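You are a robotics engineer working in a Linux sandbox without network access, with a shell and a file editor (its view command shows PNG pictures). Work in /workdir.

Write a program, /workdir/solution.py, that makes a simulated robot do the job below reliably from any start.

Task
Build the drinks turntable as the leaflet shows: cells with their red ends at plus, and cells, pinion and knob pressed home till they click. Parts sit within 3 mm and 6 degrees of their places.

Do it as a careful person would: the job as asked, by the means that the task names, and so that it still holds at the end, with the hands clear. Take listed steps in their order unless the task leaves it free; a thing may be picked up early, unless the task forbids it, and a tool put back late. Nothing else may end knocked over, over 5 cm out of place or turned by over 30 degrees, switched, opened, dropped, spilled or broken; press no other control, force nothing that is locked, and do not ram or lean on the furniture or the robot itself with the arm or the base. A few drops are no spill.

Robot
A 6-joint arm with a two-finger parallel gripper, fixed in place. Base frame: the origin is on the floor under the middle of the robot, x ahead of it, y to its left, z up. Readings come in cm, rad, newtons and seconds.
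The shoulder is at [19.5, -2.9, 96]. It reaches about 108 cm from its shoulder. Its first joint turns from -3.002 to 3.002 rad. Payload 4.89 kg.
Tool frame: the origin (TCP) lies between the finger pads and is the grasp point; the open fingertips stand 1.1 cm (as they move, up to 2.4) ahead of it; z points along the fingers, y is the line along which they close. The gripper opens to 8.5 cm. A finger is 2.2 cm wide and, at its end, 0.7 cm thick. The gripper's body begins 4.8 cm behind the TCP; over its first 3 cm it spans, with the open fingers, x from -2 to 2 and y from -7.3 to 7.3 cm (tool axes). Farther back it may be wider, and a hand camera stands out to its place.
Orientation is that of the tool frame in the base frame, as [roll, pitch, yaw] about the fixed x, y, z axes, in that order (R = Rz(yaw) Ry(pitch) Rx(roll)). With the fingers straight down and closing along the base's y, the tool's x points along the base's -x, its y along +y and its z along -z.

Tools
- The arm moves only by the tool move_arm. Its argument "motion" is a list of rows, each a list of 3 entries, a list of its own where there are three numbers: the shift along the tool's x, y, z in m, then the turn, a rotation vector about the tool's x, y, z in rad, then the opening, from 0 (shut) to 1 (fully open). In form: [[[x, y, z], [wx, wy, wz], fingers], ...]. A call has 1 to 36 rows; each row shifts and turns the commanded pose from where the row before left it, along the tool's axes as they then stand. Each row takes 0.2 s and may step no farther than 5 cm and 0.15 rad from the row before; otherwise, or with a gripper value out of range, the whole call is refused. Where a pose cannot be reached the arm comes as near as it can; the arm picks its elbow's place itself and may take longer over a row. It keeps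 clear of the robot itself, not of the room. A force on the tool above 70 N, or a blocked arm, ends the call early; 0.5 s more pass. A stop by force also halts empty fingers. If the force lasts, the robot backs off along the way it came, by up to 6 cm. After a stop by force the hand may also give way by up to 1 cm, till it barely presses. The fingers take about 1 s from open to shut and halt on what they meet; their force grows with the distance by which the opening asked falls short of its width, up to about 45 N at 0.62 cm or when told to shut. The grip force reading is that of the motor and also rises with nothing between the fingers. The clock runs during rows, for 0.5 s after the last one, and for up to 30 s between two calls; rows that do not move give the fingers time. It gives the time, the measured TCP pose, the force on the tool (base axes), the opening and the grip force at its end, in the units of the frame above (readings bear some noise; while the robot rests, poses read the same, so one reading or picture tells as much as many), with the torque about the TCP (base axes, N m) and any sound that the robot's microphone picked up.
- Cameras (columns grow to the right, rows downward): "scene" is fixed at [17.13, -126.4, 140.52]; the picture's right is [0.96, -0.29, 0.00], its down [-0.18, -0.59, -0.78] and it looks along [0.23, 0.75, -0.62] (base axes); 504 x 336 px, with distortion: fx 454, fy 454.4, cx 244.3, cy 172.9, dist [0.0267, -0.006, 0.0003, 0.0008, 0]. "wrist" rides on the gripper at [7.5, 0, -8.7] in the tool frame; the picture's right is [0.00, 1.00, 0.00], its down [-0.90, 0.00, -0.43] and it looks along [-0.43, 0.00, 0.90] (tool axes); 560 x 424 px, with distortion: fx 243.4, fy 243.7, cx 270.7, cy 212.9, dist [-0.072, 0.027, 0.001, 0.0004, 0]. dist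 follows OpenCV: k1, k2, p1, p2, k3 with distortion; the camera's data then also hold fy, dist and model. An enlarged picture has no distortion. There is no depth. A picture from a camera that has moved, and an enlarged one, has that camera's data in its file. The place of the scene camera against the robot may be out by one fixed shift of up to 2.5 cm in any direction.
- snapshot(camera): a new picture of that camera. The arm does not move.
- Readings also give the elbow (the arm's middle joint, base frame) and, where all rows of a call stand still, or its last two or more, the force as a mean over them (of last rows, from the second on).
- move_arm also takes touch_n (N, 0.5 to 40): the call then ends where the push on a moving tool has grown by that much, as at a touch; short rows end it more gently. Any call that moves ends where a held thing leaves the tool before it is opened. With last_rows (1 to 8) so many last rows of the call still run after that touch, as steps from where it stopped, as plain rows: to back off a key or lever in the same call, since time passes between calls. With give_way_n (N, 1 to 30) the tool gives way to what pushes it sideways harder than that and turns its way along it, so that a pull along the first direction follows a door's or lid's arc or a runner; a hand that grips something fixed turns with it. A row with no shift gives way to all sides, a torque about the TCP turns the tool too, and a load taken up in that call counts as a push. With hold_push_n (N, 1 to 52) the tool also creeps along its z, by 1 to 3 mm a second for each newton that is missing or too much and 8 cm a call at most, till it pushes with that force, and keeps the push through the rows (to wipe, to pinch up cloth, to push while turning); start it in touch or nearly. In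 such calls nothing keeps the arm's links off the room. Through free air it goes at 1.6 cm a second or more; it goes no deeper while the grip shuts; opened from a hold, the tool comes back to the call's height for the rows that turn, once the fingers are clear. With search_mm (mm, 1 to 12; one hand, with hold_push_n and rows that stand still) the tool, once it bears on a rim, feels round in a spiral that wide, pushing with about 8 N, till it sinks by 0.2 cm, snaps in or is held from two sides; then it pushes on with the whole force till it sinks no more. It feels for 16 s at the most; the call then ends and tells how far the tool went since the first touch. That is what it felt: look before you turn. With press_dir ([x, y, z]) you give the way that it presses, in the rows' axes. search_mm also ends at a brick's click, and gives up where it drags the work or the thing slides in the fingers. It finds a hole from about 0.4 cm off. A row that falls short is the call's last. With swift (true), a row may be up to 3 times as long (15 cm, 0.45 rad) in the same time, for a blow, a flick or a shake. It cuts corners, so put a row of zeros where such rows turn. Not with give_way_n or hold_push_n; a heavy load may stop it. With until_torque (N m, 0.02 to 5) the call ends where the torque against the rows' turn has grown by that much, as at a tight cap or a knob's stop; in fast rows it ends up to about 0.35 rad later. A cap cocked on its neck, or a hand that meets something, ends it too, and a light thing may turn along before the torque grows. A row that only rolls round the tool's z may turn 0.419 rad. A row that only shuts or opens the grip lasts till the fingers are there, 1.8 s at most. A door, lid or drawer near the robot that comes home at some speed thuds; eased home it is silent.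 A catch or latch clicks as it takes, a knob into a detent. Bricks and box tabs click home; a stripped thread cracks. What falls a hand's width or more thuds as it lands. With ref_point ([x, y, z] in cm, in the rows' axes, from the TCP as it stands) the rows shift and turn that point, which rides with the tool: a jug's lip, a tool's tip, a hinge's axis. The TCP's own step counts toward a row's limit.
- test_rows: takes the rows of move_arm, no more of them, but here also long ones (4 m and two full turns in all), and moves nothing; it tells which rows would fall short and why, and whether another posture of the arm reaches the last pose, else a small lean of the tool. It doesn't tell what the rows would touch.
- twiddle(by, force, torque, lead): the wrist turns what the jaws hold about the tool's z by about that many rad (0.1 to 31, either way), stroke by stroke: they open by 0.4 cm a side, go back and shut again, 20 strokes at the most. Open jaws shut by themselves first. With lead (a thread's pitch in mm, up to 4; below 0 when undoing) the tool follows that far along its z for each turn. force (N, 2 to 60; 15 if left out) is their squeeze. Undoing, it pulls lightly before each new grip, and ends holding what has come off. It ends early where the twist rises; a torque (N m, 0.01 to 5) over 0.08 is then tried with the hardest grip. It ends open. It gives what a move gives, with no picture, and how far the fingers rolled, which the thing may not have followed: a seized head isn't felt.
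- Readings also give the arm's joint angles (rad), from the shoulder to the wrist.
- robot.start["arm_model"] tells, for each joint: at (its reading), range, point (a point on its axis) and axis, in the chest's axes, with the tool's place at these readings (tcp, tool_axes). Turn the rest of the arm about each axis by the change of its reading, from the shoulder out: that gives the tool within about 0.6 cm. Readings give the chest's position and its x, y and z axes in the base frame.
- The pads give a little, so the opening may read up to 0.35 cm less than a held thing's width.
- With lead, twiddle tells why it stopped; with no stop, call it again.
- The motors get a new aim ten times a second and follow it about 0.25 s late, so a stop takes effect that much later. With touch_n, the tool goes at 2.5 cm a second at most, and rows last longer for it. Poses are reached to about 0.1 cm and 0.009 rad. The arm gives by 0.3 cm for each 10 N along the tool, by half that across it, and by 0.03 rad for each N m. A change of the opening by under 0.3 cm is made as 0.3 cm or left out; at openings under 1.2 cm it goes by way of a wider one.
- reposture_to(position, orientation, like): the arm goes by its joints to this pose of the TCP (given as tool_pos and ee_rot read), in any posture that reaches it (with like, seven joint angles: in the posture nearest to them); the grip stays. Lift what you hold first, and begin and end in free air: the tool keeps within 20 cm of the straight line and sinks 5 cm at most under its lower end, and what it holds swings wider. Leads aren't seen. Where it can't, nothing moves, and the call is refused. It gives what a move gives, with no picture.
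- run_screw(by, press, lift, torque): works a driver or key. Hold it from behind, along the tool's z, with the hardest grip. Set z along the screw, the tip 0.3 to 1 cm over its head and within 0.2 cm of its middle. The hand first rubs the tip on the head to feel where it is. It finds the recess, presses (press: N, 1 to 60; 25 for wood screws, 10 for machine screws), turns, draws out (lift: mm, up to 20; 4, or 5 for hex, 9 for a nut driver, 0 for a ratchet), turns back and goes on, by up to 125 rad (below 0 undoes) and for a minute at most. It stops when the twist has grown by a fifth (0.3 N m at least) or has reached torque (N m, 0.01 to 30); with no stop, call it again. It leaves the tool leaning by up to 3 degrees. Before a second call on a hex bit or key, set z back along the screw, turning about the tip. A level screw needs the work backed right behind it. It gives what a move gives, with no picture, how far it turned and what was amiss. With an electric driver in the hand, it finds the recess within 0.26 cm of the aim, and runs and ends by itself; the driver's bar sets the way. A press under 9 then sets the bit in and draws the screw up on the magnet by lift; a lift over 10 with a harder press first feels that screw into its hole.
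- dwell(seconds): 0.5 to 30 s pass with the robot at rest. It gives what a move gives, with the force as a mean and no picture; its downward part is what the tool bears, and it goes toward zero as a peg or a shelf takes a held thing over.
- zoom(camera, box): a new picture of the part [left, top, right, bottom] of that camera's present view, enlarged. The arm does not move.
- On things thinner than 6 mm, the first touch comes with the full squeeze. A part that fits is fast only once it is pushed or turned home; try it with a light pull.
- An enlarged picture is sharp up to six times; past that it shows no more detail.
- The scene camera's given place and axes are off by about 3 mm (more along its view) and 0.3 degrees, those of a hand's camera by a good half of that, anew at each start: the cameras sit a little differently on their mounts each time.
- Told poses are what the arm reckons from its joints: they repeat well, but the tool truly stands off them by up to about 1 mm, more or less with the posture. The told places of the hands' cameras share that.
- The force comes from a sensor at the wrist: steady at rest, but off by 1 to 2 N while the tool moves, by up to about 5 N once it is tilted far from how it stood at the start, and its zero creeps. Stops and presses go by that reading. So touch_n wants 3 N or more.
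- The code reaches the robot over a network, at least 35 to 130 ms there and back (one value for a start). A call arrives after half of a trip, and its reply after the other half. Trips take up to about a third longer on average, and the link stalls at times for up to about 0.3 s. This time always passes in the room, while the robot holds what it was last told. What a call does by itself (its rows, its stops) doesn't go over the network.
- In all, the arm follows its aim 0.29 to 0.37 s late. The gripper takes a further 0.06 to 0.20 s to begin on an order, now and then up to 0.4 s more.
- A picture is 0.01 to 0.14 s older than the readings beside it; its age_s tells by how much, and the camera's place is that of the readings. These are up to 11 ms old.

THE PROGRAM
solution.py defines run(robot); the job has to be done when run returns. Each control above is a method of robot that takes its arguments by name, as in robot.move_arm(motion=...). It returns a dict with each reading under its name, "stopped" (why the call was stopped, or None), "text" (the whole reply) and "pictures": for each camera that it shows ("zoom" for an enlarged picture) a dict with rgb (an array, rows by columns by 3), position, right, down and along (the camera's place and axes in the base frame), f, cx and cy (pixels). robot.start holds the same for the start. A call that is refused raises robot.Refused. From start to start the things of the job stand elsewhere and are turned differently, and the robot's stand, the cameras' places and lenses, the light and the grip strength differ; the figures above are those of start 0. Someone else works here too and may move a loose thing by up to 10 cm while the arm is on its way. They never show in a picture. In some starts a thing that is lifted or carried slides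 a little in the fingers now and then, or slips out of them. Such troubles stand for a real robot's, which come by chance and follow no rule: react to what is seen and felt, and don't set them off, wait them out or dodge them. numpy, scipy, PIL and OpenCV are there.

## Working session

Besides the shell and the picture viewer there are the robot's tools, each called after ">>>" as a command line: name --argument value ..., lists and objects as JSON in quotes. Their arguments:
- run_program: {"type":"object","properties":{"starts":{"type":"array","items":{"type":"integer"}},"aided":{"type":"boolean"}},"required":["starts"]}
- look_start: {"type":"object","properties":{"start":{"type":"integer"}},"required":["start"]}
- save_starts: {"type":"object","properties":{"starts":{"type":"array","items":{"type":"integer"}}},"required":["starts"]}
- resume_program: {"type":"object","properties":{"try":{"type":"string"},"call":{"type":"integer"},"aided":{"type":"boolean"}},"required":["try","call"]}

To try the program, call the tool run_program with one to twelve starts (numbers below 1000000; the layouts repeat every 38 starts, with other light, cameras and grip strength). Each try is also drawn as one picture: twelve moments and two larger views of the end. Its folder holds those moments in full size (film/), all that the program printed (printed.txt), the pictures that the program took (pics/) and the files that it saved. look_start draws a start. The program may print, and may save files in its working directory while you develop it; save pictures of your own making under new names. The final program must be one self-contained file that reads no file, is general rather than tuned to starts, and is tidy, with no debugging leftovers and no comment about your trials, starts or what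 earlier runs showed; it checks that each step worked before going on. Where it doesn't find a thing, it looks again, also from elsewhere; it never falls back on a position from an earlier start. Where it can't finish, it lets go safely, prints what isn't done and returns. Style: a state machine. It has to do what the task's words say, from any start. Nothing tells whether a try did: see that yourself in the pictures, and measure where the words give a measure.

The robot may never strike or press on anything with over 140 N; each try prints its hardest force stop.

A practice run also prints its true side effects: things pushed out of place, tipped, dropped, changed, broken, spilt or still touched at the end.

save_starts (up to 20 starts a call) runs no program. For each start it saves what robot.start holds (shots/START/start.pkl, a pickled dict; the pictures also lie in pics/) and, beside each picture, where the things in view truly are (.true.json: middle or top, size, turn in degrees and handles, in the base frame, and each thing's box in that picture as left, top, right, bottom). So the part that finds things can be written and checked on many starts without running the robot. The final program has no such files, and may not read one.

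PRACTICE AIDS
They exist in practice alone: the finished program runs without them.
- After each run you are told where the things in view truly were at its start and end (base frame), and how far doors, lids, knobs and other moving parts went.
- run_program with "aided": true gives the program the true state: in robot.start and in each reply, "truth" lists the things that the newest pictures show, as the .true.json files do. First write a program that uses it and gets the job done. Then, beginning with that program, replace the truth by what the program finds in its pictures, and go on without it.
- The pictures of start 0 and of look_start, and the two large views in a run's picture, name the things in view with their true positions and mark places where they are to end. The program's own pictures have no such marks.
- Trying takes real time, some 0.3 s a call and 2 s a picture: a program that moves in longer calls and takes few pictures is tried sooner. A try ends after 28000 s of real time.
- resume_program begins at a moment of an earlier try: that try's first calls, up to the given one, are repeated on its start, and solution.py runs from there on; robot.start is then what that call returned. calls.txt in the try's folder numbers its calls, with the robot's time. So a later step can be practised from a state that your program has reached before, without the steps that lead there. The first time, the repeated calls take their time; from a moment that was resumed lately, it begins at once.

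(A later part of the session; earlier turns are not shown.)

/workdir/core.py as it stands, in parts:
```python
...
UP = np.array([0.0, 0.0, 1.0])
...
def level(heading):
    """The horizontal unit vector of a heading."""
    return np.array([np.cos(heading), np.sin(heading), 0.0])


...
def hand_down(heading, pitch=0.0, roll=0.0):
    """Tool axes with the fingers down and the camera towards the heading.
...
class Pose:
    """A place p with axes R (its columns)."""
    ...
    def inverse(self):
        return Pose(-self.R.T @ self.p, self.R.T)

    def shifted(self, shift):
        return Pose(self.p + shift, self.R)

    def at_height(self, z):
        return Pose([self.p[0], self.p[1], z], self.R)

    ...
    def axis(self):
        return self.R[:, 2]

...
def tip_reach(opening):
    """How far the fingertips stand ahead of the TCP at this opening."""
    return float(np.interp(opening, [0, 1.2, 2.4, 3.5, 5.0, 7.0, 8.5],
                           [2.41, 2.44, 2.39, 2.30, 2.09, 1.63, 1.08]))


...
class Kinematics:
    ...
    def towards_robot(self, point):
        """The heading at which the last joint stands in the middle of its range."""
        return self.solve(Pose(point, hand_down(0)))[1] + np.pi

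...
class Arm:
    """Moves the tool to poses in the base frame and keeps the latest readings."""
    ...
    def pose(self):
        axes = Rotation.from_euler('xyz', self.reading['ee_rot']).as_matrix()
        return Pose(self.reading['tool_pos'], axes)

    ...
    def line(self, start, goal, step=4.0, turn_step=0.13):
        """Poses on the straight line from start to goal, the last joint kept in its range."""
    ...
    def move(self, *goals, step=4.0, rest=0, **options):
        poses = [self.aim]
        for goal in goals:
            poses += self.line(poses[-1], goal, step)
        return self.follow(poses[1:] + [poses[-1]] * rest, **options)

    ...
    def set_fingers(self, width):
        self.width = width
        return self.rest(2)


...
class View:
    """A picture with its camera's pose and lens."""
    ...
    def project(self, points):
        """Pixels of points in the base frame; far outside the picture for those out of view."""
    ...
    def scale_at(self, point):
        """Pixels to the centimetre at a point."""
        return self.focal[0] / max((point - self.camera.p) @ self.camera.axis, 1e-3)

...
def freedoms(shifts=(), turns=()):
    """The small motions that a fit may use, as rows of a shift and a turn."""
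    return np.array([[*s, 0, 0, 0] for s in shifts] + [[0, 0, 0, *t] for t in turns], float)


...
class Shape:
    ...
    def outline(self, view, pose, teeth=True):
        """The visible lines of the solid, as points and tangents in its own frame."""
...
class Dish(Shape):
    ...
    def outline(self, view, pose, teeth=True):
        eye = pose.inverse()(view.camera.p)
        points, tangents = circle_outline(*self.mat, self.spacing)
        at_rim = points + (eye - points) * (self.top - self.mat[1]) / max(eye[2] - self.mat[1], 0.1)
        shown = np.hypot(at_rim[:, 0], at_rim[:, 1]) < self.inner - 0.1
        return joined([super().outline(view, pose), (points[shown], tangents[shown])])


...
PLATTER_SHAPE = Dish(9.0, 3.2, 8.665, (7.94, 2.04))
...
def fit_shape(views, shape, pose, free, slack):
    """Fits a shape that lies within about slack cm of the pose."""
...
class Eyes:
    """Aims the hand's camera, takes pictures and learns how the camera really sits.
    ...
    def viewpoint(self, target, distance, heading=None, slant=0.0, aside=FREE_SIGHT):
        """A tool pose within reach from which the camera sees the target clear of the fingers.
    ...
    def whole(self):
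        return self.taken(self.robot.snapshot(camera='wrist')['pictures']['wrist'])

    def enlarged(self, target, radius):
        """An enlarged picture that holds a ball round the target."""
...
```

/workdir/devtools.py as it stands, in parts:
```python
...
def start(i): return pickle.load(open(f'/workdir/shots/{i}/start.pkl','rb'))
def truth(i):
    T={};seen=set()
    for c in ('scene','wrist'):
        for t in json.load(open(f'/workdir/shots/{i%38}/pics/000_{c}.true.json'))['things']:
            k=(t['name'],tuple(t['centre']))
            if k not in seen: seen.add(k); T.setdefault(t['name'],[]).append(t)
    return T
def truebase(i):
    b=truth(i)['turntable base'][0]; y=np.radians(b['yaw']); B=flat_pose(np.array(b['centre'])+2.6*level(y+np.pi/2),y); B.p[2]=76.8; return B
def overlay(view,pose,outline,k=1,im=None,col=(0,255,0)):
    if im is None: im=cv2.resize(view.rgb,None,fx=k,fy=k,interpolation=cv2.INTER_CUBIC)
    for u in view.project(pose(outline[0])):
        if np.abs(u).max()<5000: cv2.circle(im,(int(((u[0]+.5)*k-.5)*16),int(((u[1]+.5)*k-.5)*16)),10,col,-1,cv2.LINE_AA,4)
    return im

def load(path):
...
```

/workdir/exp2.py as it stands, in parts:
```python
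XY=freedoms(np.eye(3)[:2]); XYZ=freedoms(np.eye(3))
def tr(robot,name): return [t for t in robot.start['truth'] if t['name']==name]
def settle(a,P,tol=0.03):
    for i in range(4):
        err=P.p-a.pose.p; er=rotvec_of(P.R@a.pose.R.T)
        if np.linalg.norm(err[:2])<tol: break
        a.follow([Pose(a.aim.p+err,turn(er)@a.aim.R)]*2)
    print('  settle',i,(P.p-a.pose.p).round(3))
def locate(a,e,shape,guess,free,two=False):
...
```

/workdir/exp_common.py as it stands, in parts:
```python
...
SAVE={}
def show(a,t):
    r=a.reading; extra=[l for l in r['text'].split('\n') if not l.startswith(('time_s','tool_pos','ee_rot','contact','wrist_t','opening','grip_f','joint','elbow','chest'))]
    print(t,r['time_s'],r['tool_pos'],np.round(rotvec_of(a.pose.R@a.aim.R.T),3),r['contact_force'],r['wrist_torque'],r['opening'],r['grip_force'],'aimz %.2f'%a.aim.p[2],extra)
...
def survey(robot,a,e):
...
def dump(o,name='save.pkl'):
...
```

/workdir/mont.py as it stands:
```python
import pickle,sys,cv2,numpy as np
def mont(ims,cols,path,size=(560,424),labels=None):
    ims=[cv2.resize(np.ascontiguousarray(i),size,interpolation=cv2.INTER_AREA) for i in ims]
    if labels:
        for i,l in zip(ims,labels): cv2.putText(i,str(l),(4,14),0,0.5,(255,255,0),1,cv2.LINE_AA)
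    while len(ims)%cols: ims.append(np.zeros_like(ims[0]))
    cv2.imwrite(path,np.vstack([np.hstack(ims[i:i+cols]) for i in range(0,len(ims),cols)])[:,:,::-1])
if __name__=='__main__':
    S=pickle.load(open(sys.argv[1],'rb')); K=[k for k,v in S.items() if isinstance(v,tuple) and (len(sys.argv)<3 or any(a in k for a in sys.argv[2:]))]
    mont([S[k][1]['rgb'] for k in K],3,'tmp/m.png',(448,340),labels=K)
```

View /workdir/tmp/m.png

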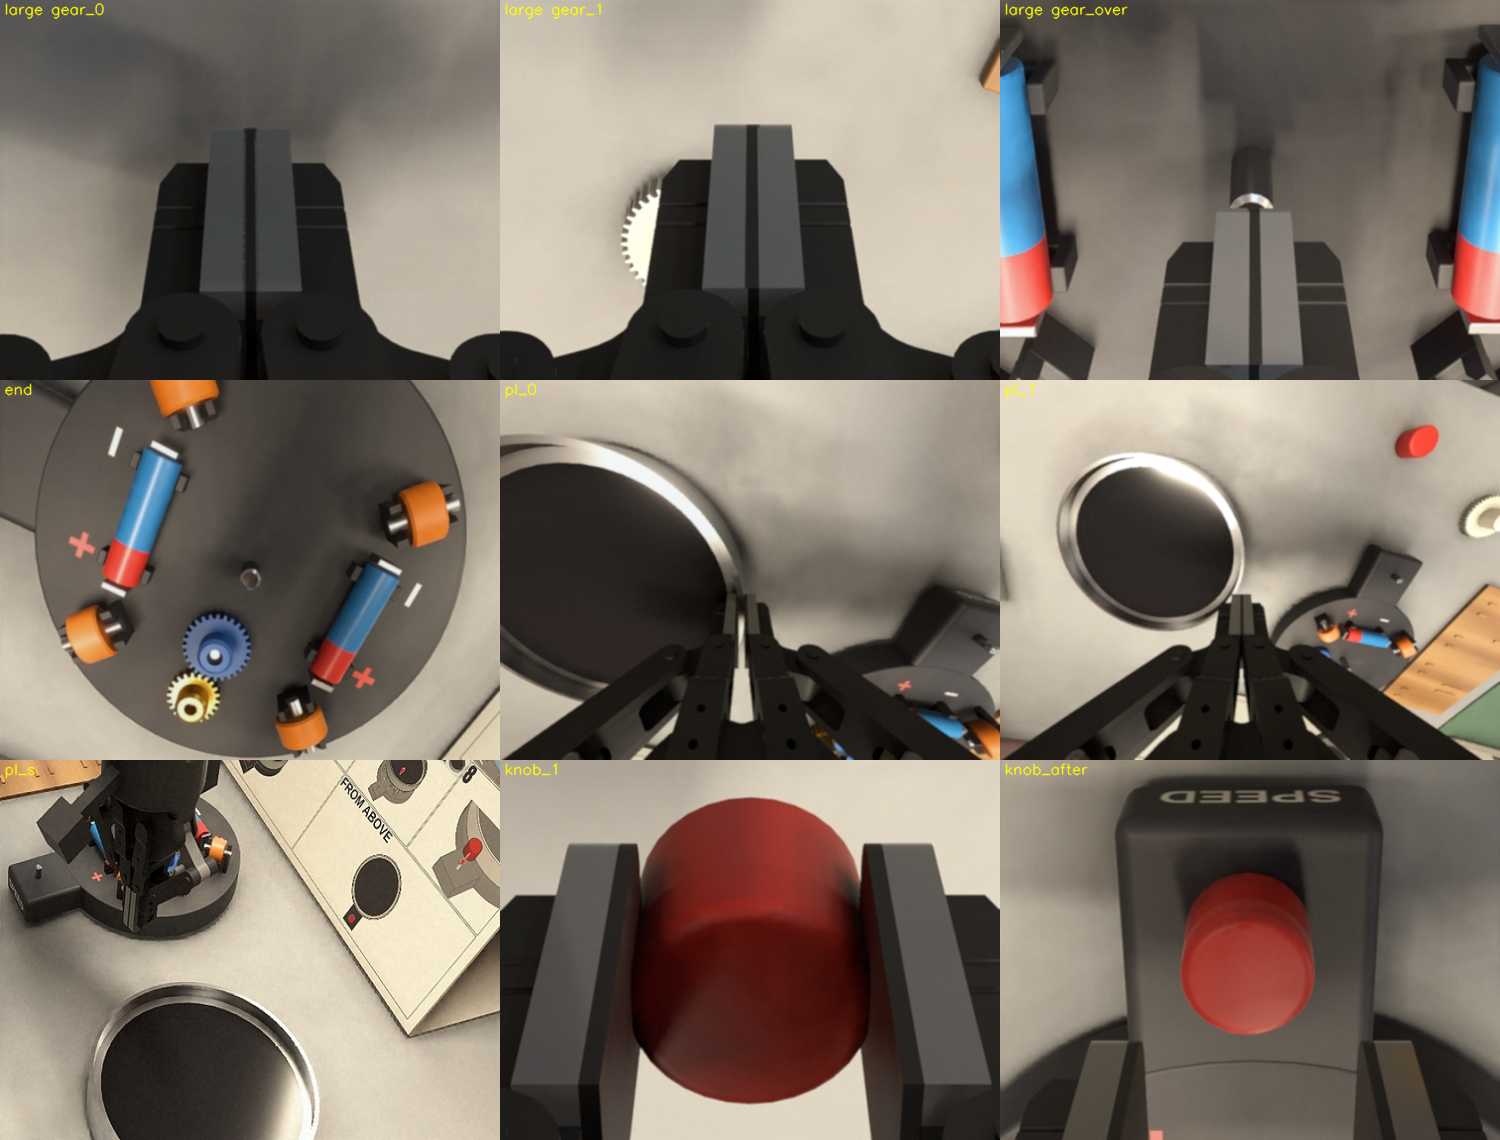

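```bash
cd /workdir && cat core.py exp_common.py exp2.py > solution.py; cat >> solution.py <<'P'
def run(robot):
    a=Arm(robot); e=Eyes(robot,a)
    B=survey(robot,a,e)
    t=tr(robot,'turntable platter')[0]; part=Pose([*t['centre'][:2],B.p[2]-2.8])
    try:
      for n,back in enumerate((0.0,0.1,0.0)):
        part=locate(a,e,PLATTER_SHAPE,part,XY)
        h=a.kinematics.towards_robot(part.p); out=level(h); hd=h+np.pi/2
        G=Pose(part.p+8.83*out+UP*(2.15+tip_reach(0.3)),hand_down(hd))
        a.width=1.3
        a.move(a.aim.at_height(max(90,a.aim.p[2])),G.at_height(88),G.shifted(2.0*UP),rest=1); settle(a,G.shifted(2*UP))
        a.move(a.aim.shifted(-2.8*UP),step=0.15,touch_n=4); show(a,'touch %.2f'%(a.pose.p[2]-2.44-part.p[2]))
        a.move(a.aim.at_height(a.pose.p[2]+back),rest=1); show(a,'at')
        a.set_fingers(0); show(a,'grip'); H=a.pose.inverse()@part; G=a.aim; H2=H
        f0=a.force; t0=np.array(a.reading['wrist_torque'])
        for z in (0.5,1,1.5,2,3,5,5.1):
            st=a.move(G.shifted(z*UP),step=0.25,rest=3)
            v=e.whole(); x,y,_=v.tool.R.T
            f=fit_shape([v],PLATTER_SHAPE,a.pose@H2,freedoms(np.eye(3),[x,y]),0.8); H2=a.pose.inverse()@f.pose
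            print('  lift',z,(a.force-f0).round(1),(np.array(a.reading['wrist_torque'])-t0).round(2),a.opening,a.reading['grip_force'],H2.p.round(2),H2.axis.round(3),round(f.support,2),st)
            SAVE['pl%d_%.1f'%(n,z)]=(v,f.pose)
            if st: break
        SAVE['pl_s%d'%n]=(View(robot.zoom(camera='scene',box=[260,206,455,336])['pictures']['zoom']),None)
        a.move(G,step=0.3,touch_n=8); a.set_fingers(1.3); a.move(a.aim.shifted(8*UP))
    finally: dump(SAVE)
P
```

```text
(no output)
```

>>> run_program --starts '[0]' --aided true

```text
start 0: the program ran to its end; ended at 142 s after 90 calls; force stops 0; side effects: none; picture: runs/016_start0/film.png
truly, at the start (base frame, cm): turntable base middle [50.9, -58.7, 76.4], turned -87.0 degrees; large gear middle [32.5, -43.5, 75.2], turned -51.0 degrees; blue gear middle [28.0, -56.3, 75.0], turned -25.0 degrees; orange roller middle [42.3, -42.7, 75.5], turned 178.0 degrees; orange roller middle [47.8, -42.9, 75.5], turned -2.0 degrees; orange roller middle [53.5, -43.2, 75.5], turned 178.0 degrees; orange roller middle [59.1, -43.4, 75.5], turned 178.0 degrees; turntable platter middle [47.1, -83.2, 75.6], turned 177.0 degrees; brass pinion middle [34.7, -55.2, 75.0], turned -37.0 degrees; speed knob middle [30.2, -63.3, 75.0], turned 110.0 degrees; battery cell middle [41.1, -37.8, 75.2], turned 175.0 degrees; battery cell middle [50.3, -35.5, 75.2], turned 4.0 degrees
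truly, at the end (base frame, cm): turntable base middle [50.9, -58.7, 76.4], turned -87.0 degrees; large gear middle [32.5, -43.5, 75.2], turned -51.0 degrees; blue gear middle [28.0, -56.3, 75.0], turned -25.0 degrees; orange roller middle [42.3, -42.7, 75.5], turned 178.0 degrees; orange roller middle [47.8, -42.9, 75.5], turned -2.0 degrees; orange roller middle [53.5, -43.2, 75.5], turned 178.0 degrees; orange roller middle [59.1, -43.4, 75.5], turned 178.0 degrees; turntable platter middle [46.3, -83.1, 75.6], turned 172.0 degrees; brass pinion middle [34.7, -55.2, 75.0], turned -37.0 degrees; speed knob middle [30.2, -63.3, 75.0], turned 110.0 degrees; battery cell middle [41.1, -37.8, 75.2], turned 175.0 degrees; battery cell middle [50.3, -35.5, 75.2], turned 4.0 degrees; snow drawer middle [55.0, -105.5, 76.6], turned -90.0 degrees; leaflet middle [77.2, -62.1, 87.3], turned -91.0 degrees; parts board middle [50.8, -39.0, 74.3], turned -92.0 degrees
truly, parts that move: carton inner wall turns from 90 (shut) to 0 (open) degrees: 0 at the start, 0 to 0 on the way, 0 at the end; carton wall top turns from 90 (shut) to 0 (open) degrees: 0 at the start, 0 to 0 on the way, 0 at the end; carton right front ear turns from 90 (shut) to 0 (open) degrees: 0 at the start, 0 to 0 on the way, 0 at the end
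; the commanded pose now lies on the row's line, as far along as the tool got"]
at 80.4 [44.26, -74.86, 78.52] [-0.  0.  0.] [0.0, 0.0, 0.2] [0.0, 0.0, -0.02] 1.29 0.1 aimz 78.51 []
grip 82.2 [44.27, -74.85, 78.52] [0.001 0.    0.003] [0.8, 0.4, 0.4] [-0.01, 0.05, 0.08] 0.31 40.8 aimz 78.51 ['mean force: [0.51, 0.29, 0.47]']
  lift 0.5 [-1.  -0.6 -3.3] [ 0.19 -0.03 -0.08] 0.31 40.4 [ 0.26 -8.77  4.75] [ 0.007 -0.011 -1.   ] 0.77 None
  lift 1 [-0.8 -0.4 -3.7] [ 0.29  0.04 -0.09] 0.31 41.5 [ 0.28 -8.72  4.9 ] [ 0.009 -0.028 -1.   ] 0.8 None
  lift 1.5 [-0.5 -0.6 -3.6] [ 0.28  0.08 -0.1 ] 0.31 41.2 [ 0.26 -8.72  4.89] [ 0.009 -0.03  -1.   ] 0.81 None
  lift 2 [-1.1 -0.8 -3.8] [ 0.34  0.   -0.11] 0.36 40.3 [ 0.26 -8.74  4.91] [ 0.007 -0.03  -1.   ] 0.81 None
  lift 3 [-0.8 -0.5 -4.1] [ 0.31  0.01 -0.11] 0.36 41.0 [ 0.26 -8.7   4.91] [ 0.008 -0.032 -0.999] 0.8 None
  lift 5 [-1.  -0.4 -3.9] [ 0.27 -0.01 -0.08] 0.36 40.7 [ 0.26 -8.67  4.94] [ 0.008 -0.034 -0.999] 0.81 None
  lift 5.1 [-0.6 -0.2 -3.8] [ 0.24  0.06 -0.1 ] 0.36 40.6 [ 0.28 -8.71  4.95] [ 0.007 -0.033 -0.999] 0.81 None
located [ 46.695 -83.024  73.984] [0. 0. 1.] 0.94 424
  settle 3 [-0.033 -0.036  0.001]
touch 2.00 117.9 [44.03, -74.59, 78.42] [0. 0. 0.] [-0.3, -0.1, 1.0] [-0.02, -0.04, -0.01] 1.29 0.1 aimz 78.42 ["stopped in row 17: the force on the tool changed by as much as was asked; the commanded pose now lies on the row's line, as far along as the tool got"]
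at 119.0 [44.02, -74.59, 78.42] [-0.  0.  0.] [-0.2, -0.1, 0.5] [0.0, -0.03, -0.01] 1.29 0.0 aimz 78.42 ['mean force: [-0.24, -0.2, 0.9]']
grip 120.6 [44.04, -74.58, 78.42] [-0.    -0.     0.004] [0.4, 0.1, 0.4] [0.04, 0.0, 0.1] 0.28 40.6 aimz 78.42 ['mean force: [0.2, 0.04, 0.67]']
  lift 0.5 [-0.4 -0.3 -2.7] [ 0.08  0.02 -0.11] 0.28 40.1 [ 0.34 -8.77  4.63] [ 0.007 -0.007 -1.   ] 0.77 None
  lift 1 [-0.4  0.1 -4. ] [ 0.18  0.1  -0.1 ] 0.31 40.7 [ 0.33 -8.71  4.76] [ 0.01  -0.024 -1.   ] 0.79 None
  lift 1.5 [-0.4 -0.4 -3.7] [ 0.27  0.08 -0.11] 0.31 40.3 [ 0.34 -8.73  4.74] [ 0.009 -0.024 -1.   ] 0.79 None
  lift 2 [-0.4 -0.3 -3.4] [ 0.27  0.09 -0.12] 0.31 40.8 [ 0.33 -8.71  4.76] [ 0.007 -0.027 -1.   ] 0.81 None
  lift 3 [-0.1 -0.4 -4.2] [ 0.27  0.13 -0.11] 0.31 41.0 [ 0.35 -8.7   4.78] [ 0.008 -0.028 -1.   ] 0.81 None
  lift 5 [-0.6  0.2 -4.3] [ 0.17  0.05 -0.11] 0.31 40.4 [ 0.32 -8.72  4.78] [ 0.007 -0.027 -1.   ] 0.83 None
  lift 5.1 [-0.6  0.2 -4.7] [ 0.17  0.06 -0.11] 0.31 40.3 [ 0.36 -8.74  4.79] [ 0.006 -0.028 -1.   ] 0.82 None
```

```bash
cd /workdir && sed -n 11,27p runs/016_start0/printed.txt | cut -c1-200; python3 - <<'P'
from devtools import *
S=load('runs/016_start0/save.pkl')
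ims=[]
for k in ('pl0_5.1','pl2_5.1'):
    v,p=S[k]; ims.append(overlay(v,p,PLATTER_SHAPE.outline(v,p),2))
ims+=[S['pl_s0'][0].rgb,S['pl_s2'][0].rgb]
mont(ims,2,'tmp/m.png',(800,600))
P
```

```text
located [ 47.09  -83.152  73.984] [0. 0. 1.] 0.92 437
  settle 0 [ 0.011  0.016 -0.069]
touch 2.00 37.2 [44.39, -74.79, 78.42] [0. 0. 0.] [-0.6, 0.0, 1.3] [-0.01, -0.07, 0.0] 1.32 0.0 aimz 78.42 ["stopped in row 18: the force on the tool changed by as much as was asked; the commanded pos
at 38.4 [44.38, -74.79, 78.42] [0.002 0.001 0.   ] [-0.3, -0.1, 0.4] [0.01, -0.04, 0.0] 1.32 0.0 aimz 78.42 ['mean force: [-0.4, -0.16, 0.66]']
grip 40.1 [44.4, -74.77, 78.42] [0.002 0.001 0.004] [0.3, 0.2, 0.6] [0.07, -0.06, 0.11] 0.36 41.0 aimz 78.42 ['mean force: [0.06, 0.1, 0.43]']
  lift 0.5 [-0.4 -0.2 -3. ] [ 0.15  0.12 -0.12] 0.36 41.4 [ 0.23 -8.78  4.6 ] [ 0.003 -0.008 -1.   ] 0.78 None
  lift 1 [-0.4 -0.4 -4.1] [ 0.22  0.13 -0.14] 0.36 41.0 [ 0.19 -8.76  4.72] [ 0.005 -0.023 -1.   ] 0.8 None
  lift 1.5 [-0.5 -0.1 -4.3] [ 0.17  0.11 -0.14] 0.36 41.5 [ 0.22 -8.71  4.77] [ 0.003 -0.024 -1.   ] 0.83 None
  lift 2 [-0.6 -0.7 -3.7] [ 0.27  0.11 -0.12] 0.36 41.0 [ 0.21 -8.76  4.74] [ 0.004 -0.025 -1.   ] 0.81 None
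  lift 3 [-0.2 -0.4 -4.3] [ 0.23  0.17 -0.13] 0.36 41.5 [ 0.21 -8.69  4.79] [ 0.003 -0.027 -1.   ] 0.81 None
  lift 5 [ 0.  -0.5 -4.2] [ 0.24  0.19 -0.13] 0.36 41.2 [ 0.22 -8.74  4.77] [ 0.001 -0.026 -1.   ] 0.8 None
  lift 5.1 [-0.2 -0.3 -3.9] [ 0.2   0.15 -0.13] 0.36 41.4 [ 0.21 -8.74  4.78] [ 0.001 -0.027 -1.   ] 0.81 None
located [ 46.933 -83.201  73.984] [0. 0. 1.] 0.96 440
  settle 3 [-0.051  0.052 -0.049]
touch 1.99 79.3 [44.23, -74.87, 78.41] [0. 0. 0.] [0.0, 0.1, 0.3] [0.0, 0.01, -0.01] 1.29 0.1 aimz 78.41 ["stopped in row 18: the force on the tool changed by as much as was asked; the commanded pose 
at 80.4 [44.26, -74.86, 78.52] [-0.  0.  0.] [0.0, 0.0, 0.2] [0.0, 0.0, -0.02] 1.29 0.1 aimz 78.51 []
grip 82.2 [44.27, -74.85, 78.52] [0.001 0.    0.003] [0.8, 0.4, 0.4] [-0.01, 0.05, 0.08] 0.31 40.8 aimz 78.51 ['mean force: [0.51, 0.29, 0.47]']
```

View /workdir/tmp/m.png

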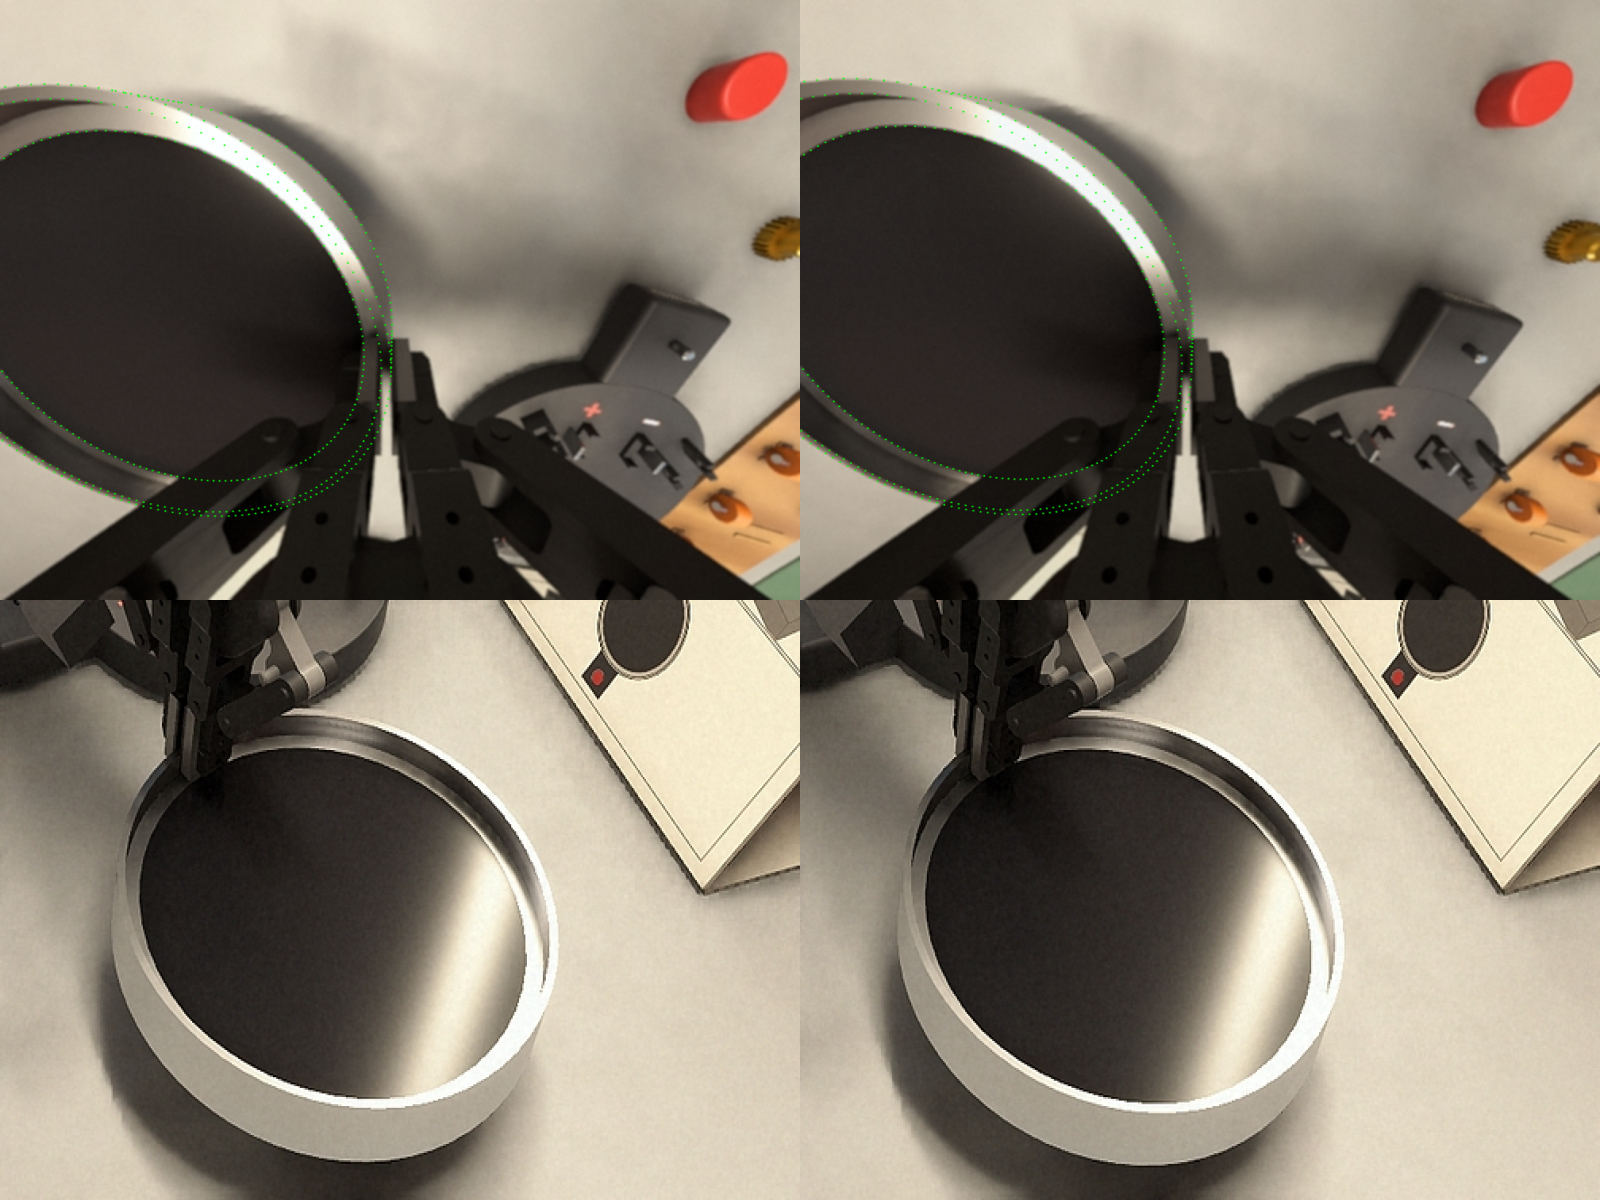

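```bash
cd /workdir && python3 - <<'P'
from devtools import *
import collections
im=np.full((900,900,3),255,np.uint8)
def px(p): return (int(450+p[0]*8),int(450-p[1]*8))
col={'battery cell':(0,160,255),'orange roller':(255,120,0),'large gear':(120,120,120),'blue gear':(0,0,200),'brass pinion':(180,150,0),'speed knob':(255,0,0),'turntable platter':(0,0,0),'leaflet':(0,160,0)}
names=collections.Counter()
for i in range(38):
    T=truth(i); B=truebase(i); I=B.inverse()
    for n,L in T.items():
        names[n]+=1
        for t in L:
            q=I(np.array(t['centre']))
            if n in col: cv2.circle(im,px(q),4,col[n],-1)
            if n=='leaflet':
                y=np.radians(t['yaw'])-B.heading; d=level(y); e=level(y+np.pi/2); s=t['size']
                cv2.line(im,px(q-d*s[0]/2-e*s[1]/2),px(q+d*s[0]/2-e*s[1]/2),(0,160,0),1)
    cv2.drawMarker(im,px(I(np.array([6,0,80.]))),(200,0,200),cv2.MARKER_CROSS,8)
cv2.circle(im,px([0,0]),72,(0,0,0),1)
cv2.imwrite('tmp/m.png',im[:,:,::-1]); print(names)
P
```

```text
Counter({'turntable base': 38, 'large gear': 38, 'blue gear': 38, 'orange roller': 38, 'turntable platter': 38, 'brass pinion': 38, 'speed knob': 38, 'battery cell': 38, 'carton inner wall': 18, 'carton wall top': 18, 'parts board': 13, 'carton front wall': 12, 'carton right front ear': 10, 'yellow tin': 9, 'carton left front ear': 8, 'carton right side': 6, 'purple flask': 4, 'leaflet': 3, 'carton right back ear': 2, 'carton': 2, 'carton left side': 2, 'snow screen': 1, 'brass bearing': 1, 'snow drawer': 1, 'carton back wall': 1})
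```

View /workdir/tmp/m.png

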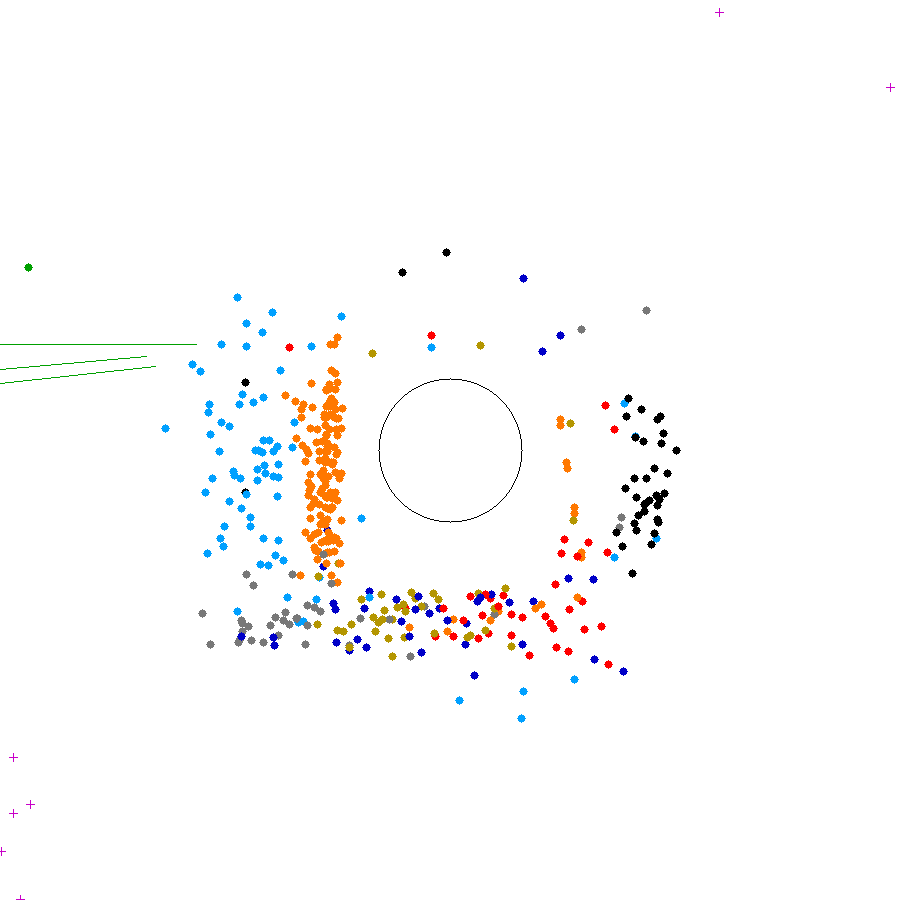

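```bash
cd /workdir && python3 - <<'P'
from devtools import *
odd=[]
for i in range(38):
    T=truth(i); B=truebase(i); I=B.inverse()
    r=np.mean([I(np.array(t['centre'])) for t in T['orange roller']],0)
    if r[0]>-10: odd.append(i); print(i,r.round(0),B.p.round(0),np.degrees(B.heading).round())
ims=[];L=[]
for i in odd+[4,27,33,18,6,7]:
    v=View(start(i)['pictures']['scene']); B=truebase(i); u=v.project(B.p); h=v.scale_at(B.p)*42
    M=np.array([[280/h,0,280-u[0]*280/h],[0,280/h,190-u[1]*280/h]])
    ims.append(cv2.warpAffine(v.rgb,M,(560,380),flags=cv2.INTER_CUBIC)); L.append(i)
mont(ims,3,'tmp/m.png',(560,380),labels=L)
P
```

```text
2 [15. -5. -1.] [ 47. -58.  77.] 86.0
9 [  3. -21.  -1.] [81. -3. 77.] -145.0
12 [15. -4. -1.] [69. 13. 77.] 133.0
37 [  8. -21.  -1.] [ 46. -70.  77.] 163.0
```

View /workdir/tmp/m.png

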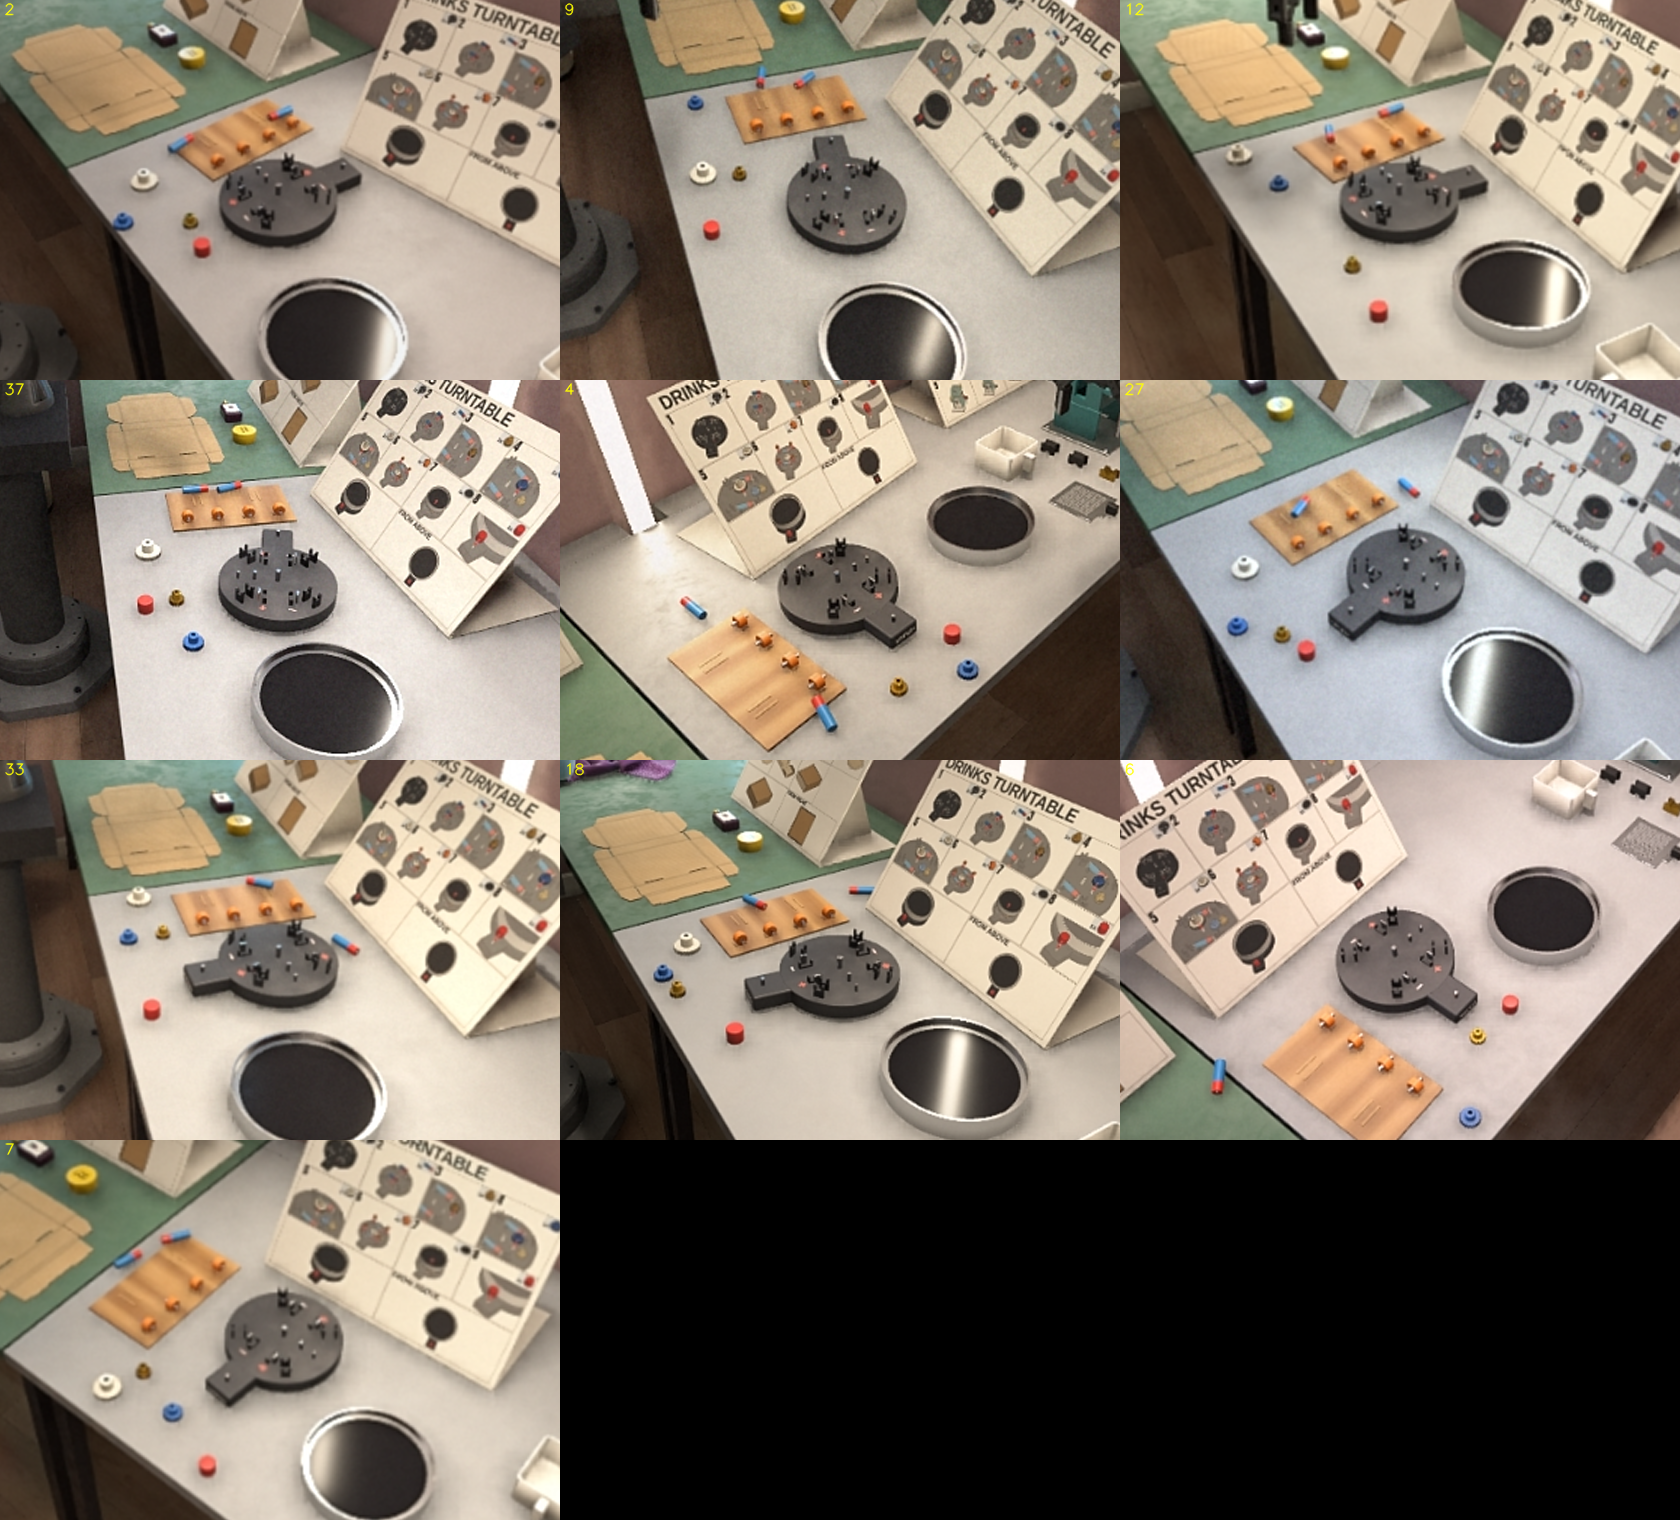

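```bash
cd /workdir && df -h . | tail -1 && cat core.py exp_common.py exp2.py > solution.py; cat >> solution.py <<'P'
def run(robot):
    import builtins
    log=open('log.txt','w'); global print
    print=lambda *x,**k: builtins.print(*x,file=log,flush=True)
    a=Arm(robot); e=Eyes(robot,a)
    try:
        B=survey(robot,a,e); SAVE.pop('calib'); SAVE['B']=B
        h=a.kinematics.towards_robot(B.p); u,w=level(h),level(h+np.pi/2); O=[]
        for du,dw in ((-12,0),(0,0),(0,5),(5,0),(16,0)):
            P=e.viewpoint(B.p-2.8*UP+du*u+dw*w,45,aside=0.25); a.move(a.aim.at_height(max(a.aim.p[2],P.p[2])),P,rest=2); O.append(e.whole())
        SAVE['over']=O; C=[]
        for t in robot.start['truth']:
            if t['name'] in ('battery cell','orange roller','large gear','blue gear','brass pinion','speed knob','turntable platter'):
                c=np.array(t['centre']); V=[]; big=t['name']=='turntable platter'; r=10.5 if big else max(t['size'])/2+1.5
                for sl in (0,0.45):
                    P=e.viewpoint(c,26 if big else 20,None,sl); z=max(90,a.aim.p[2]); a.move(a.aim.at_height(z),P.at_height(z),P,rest=2); V.append(e.enlarged(c,r))
                C.append((t,V))
        SAVE['close']=C
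    finally: dump(SAVE)
P
```

```text
/dev/vda        252G  1.8G   80G   3% /
```

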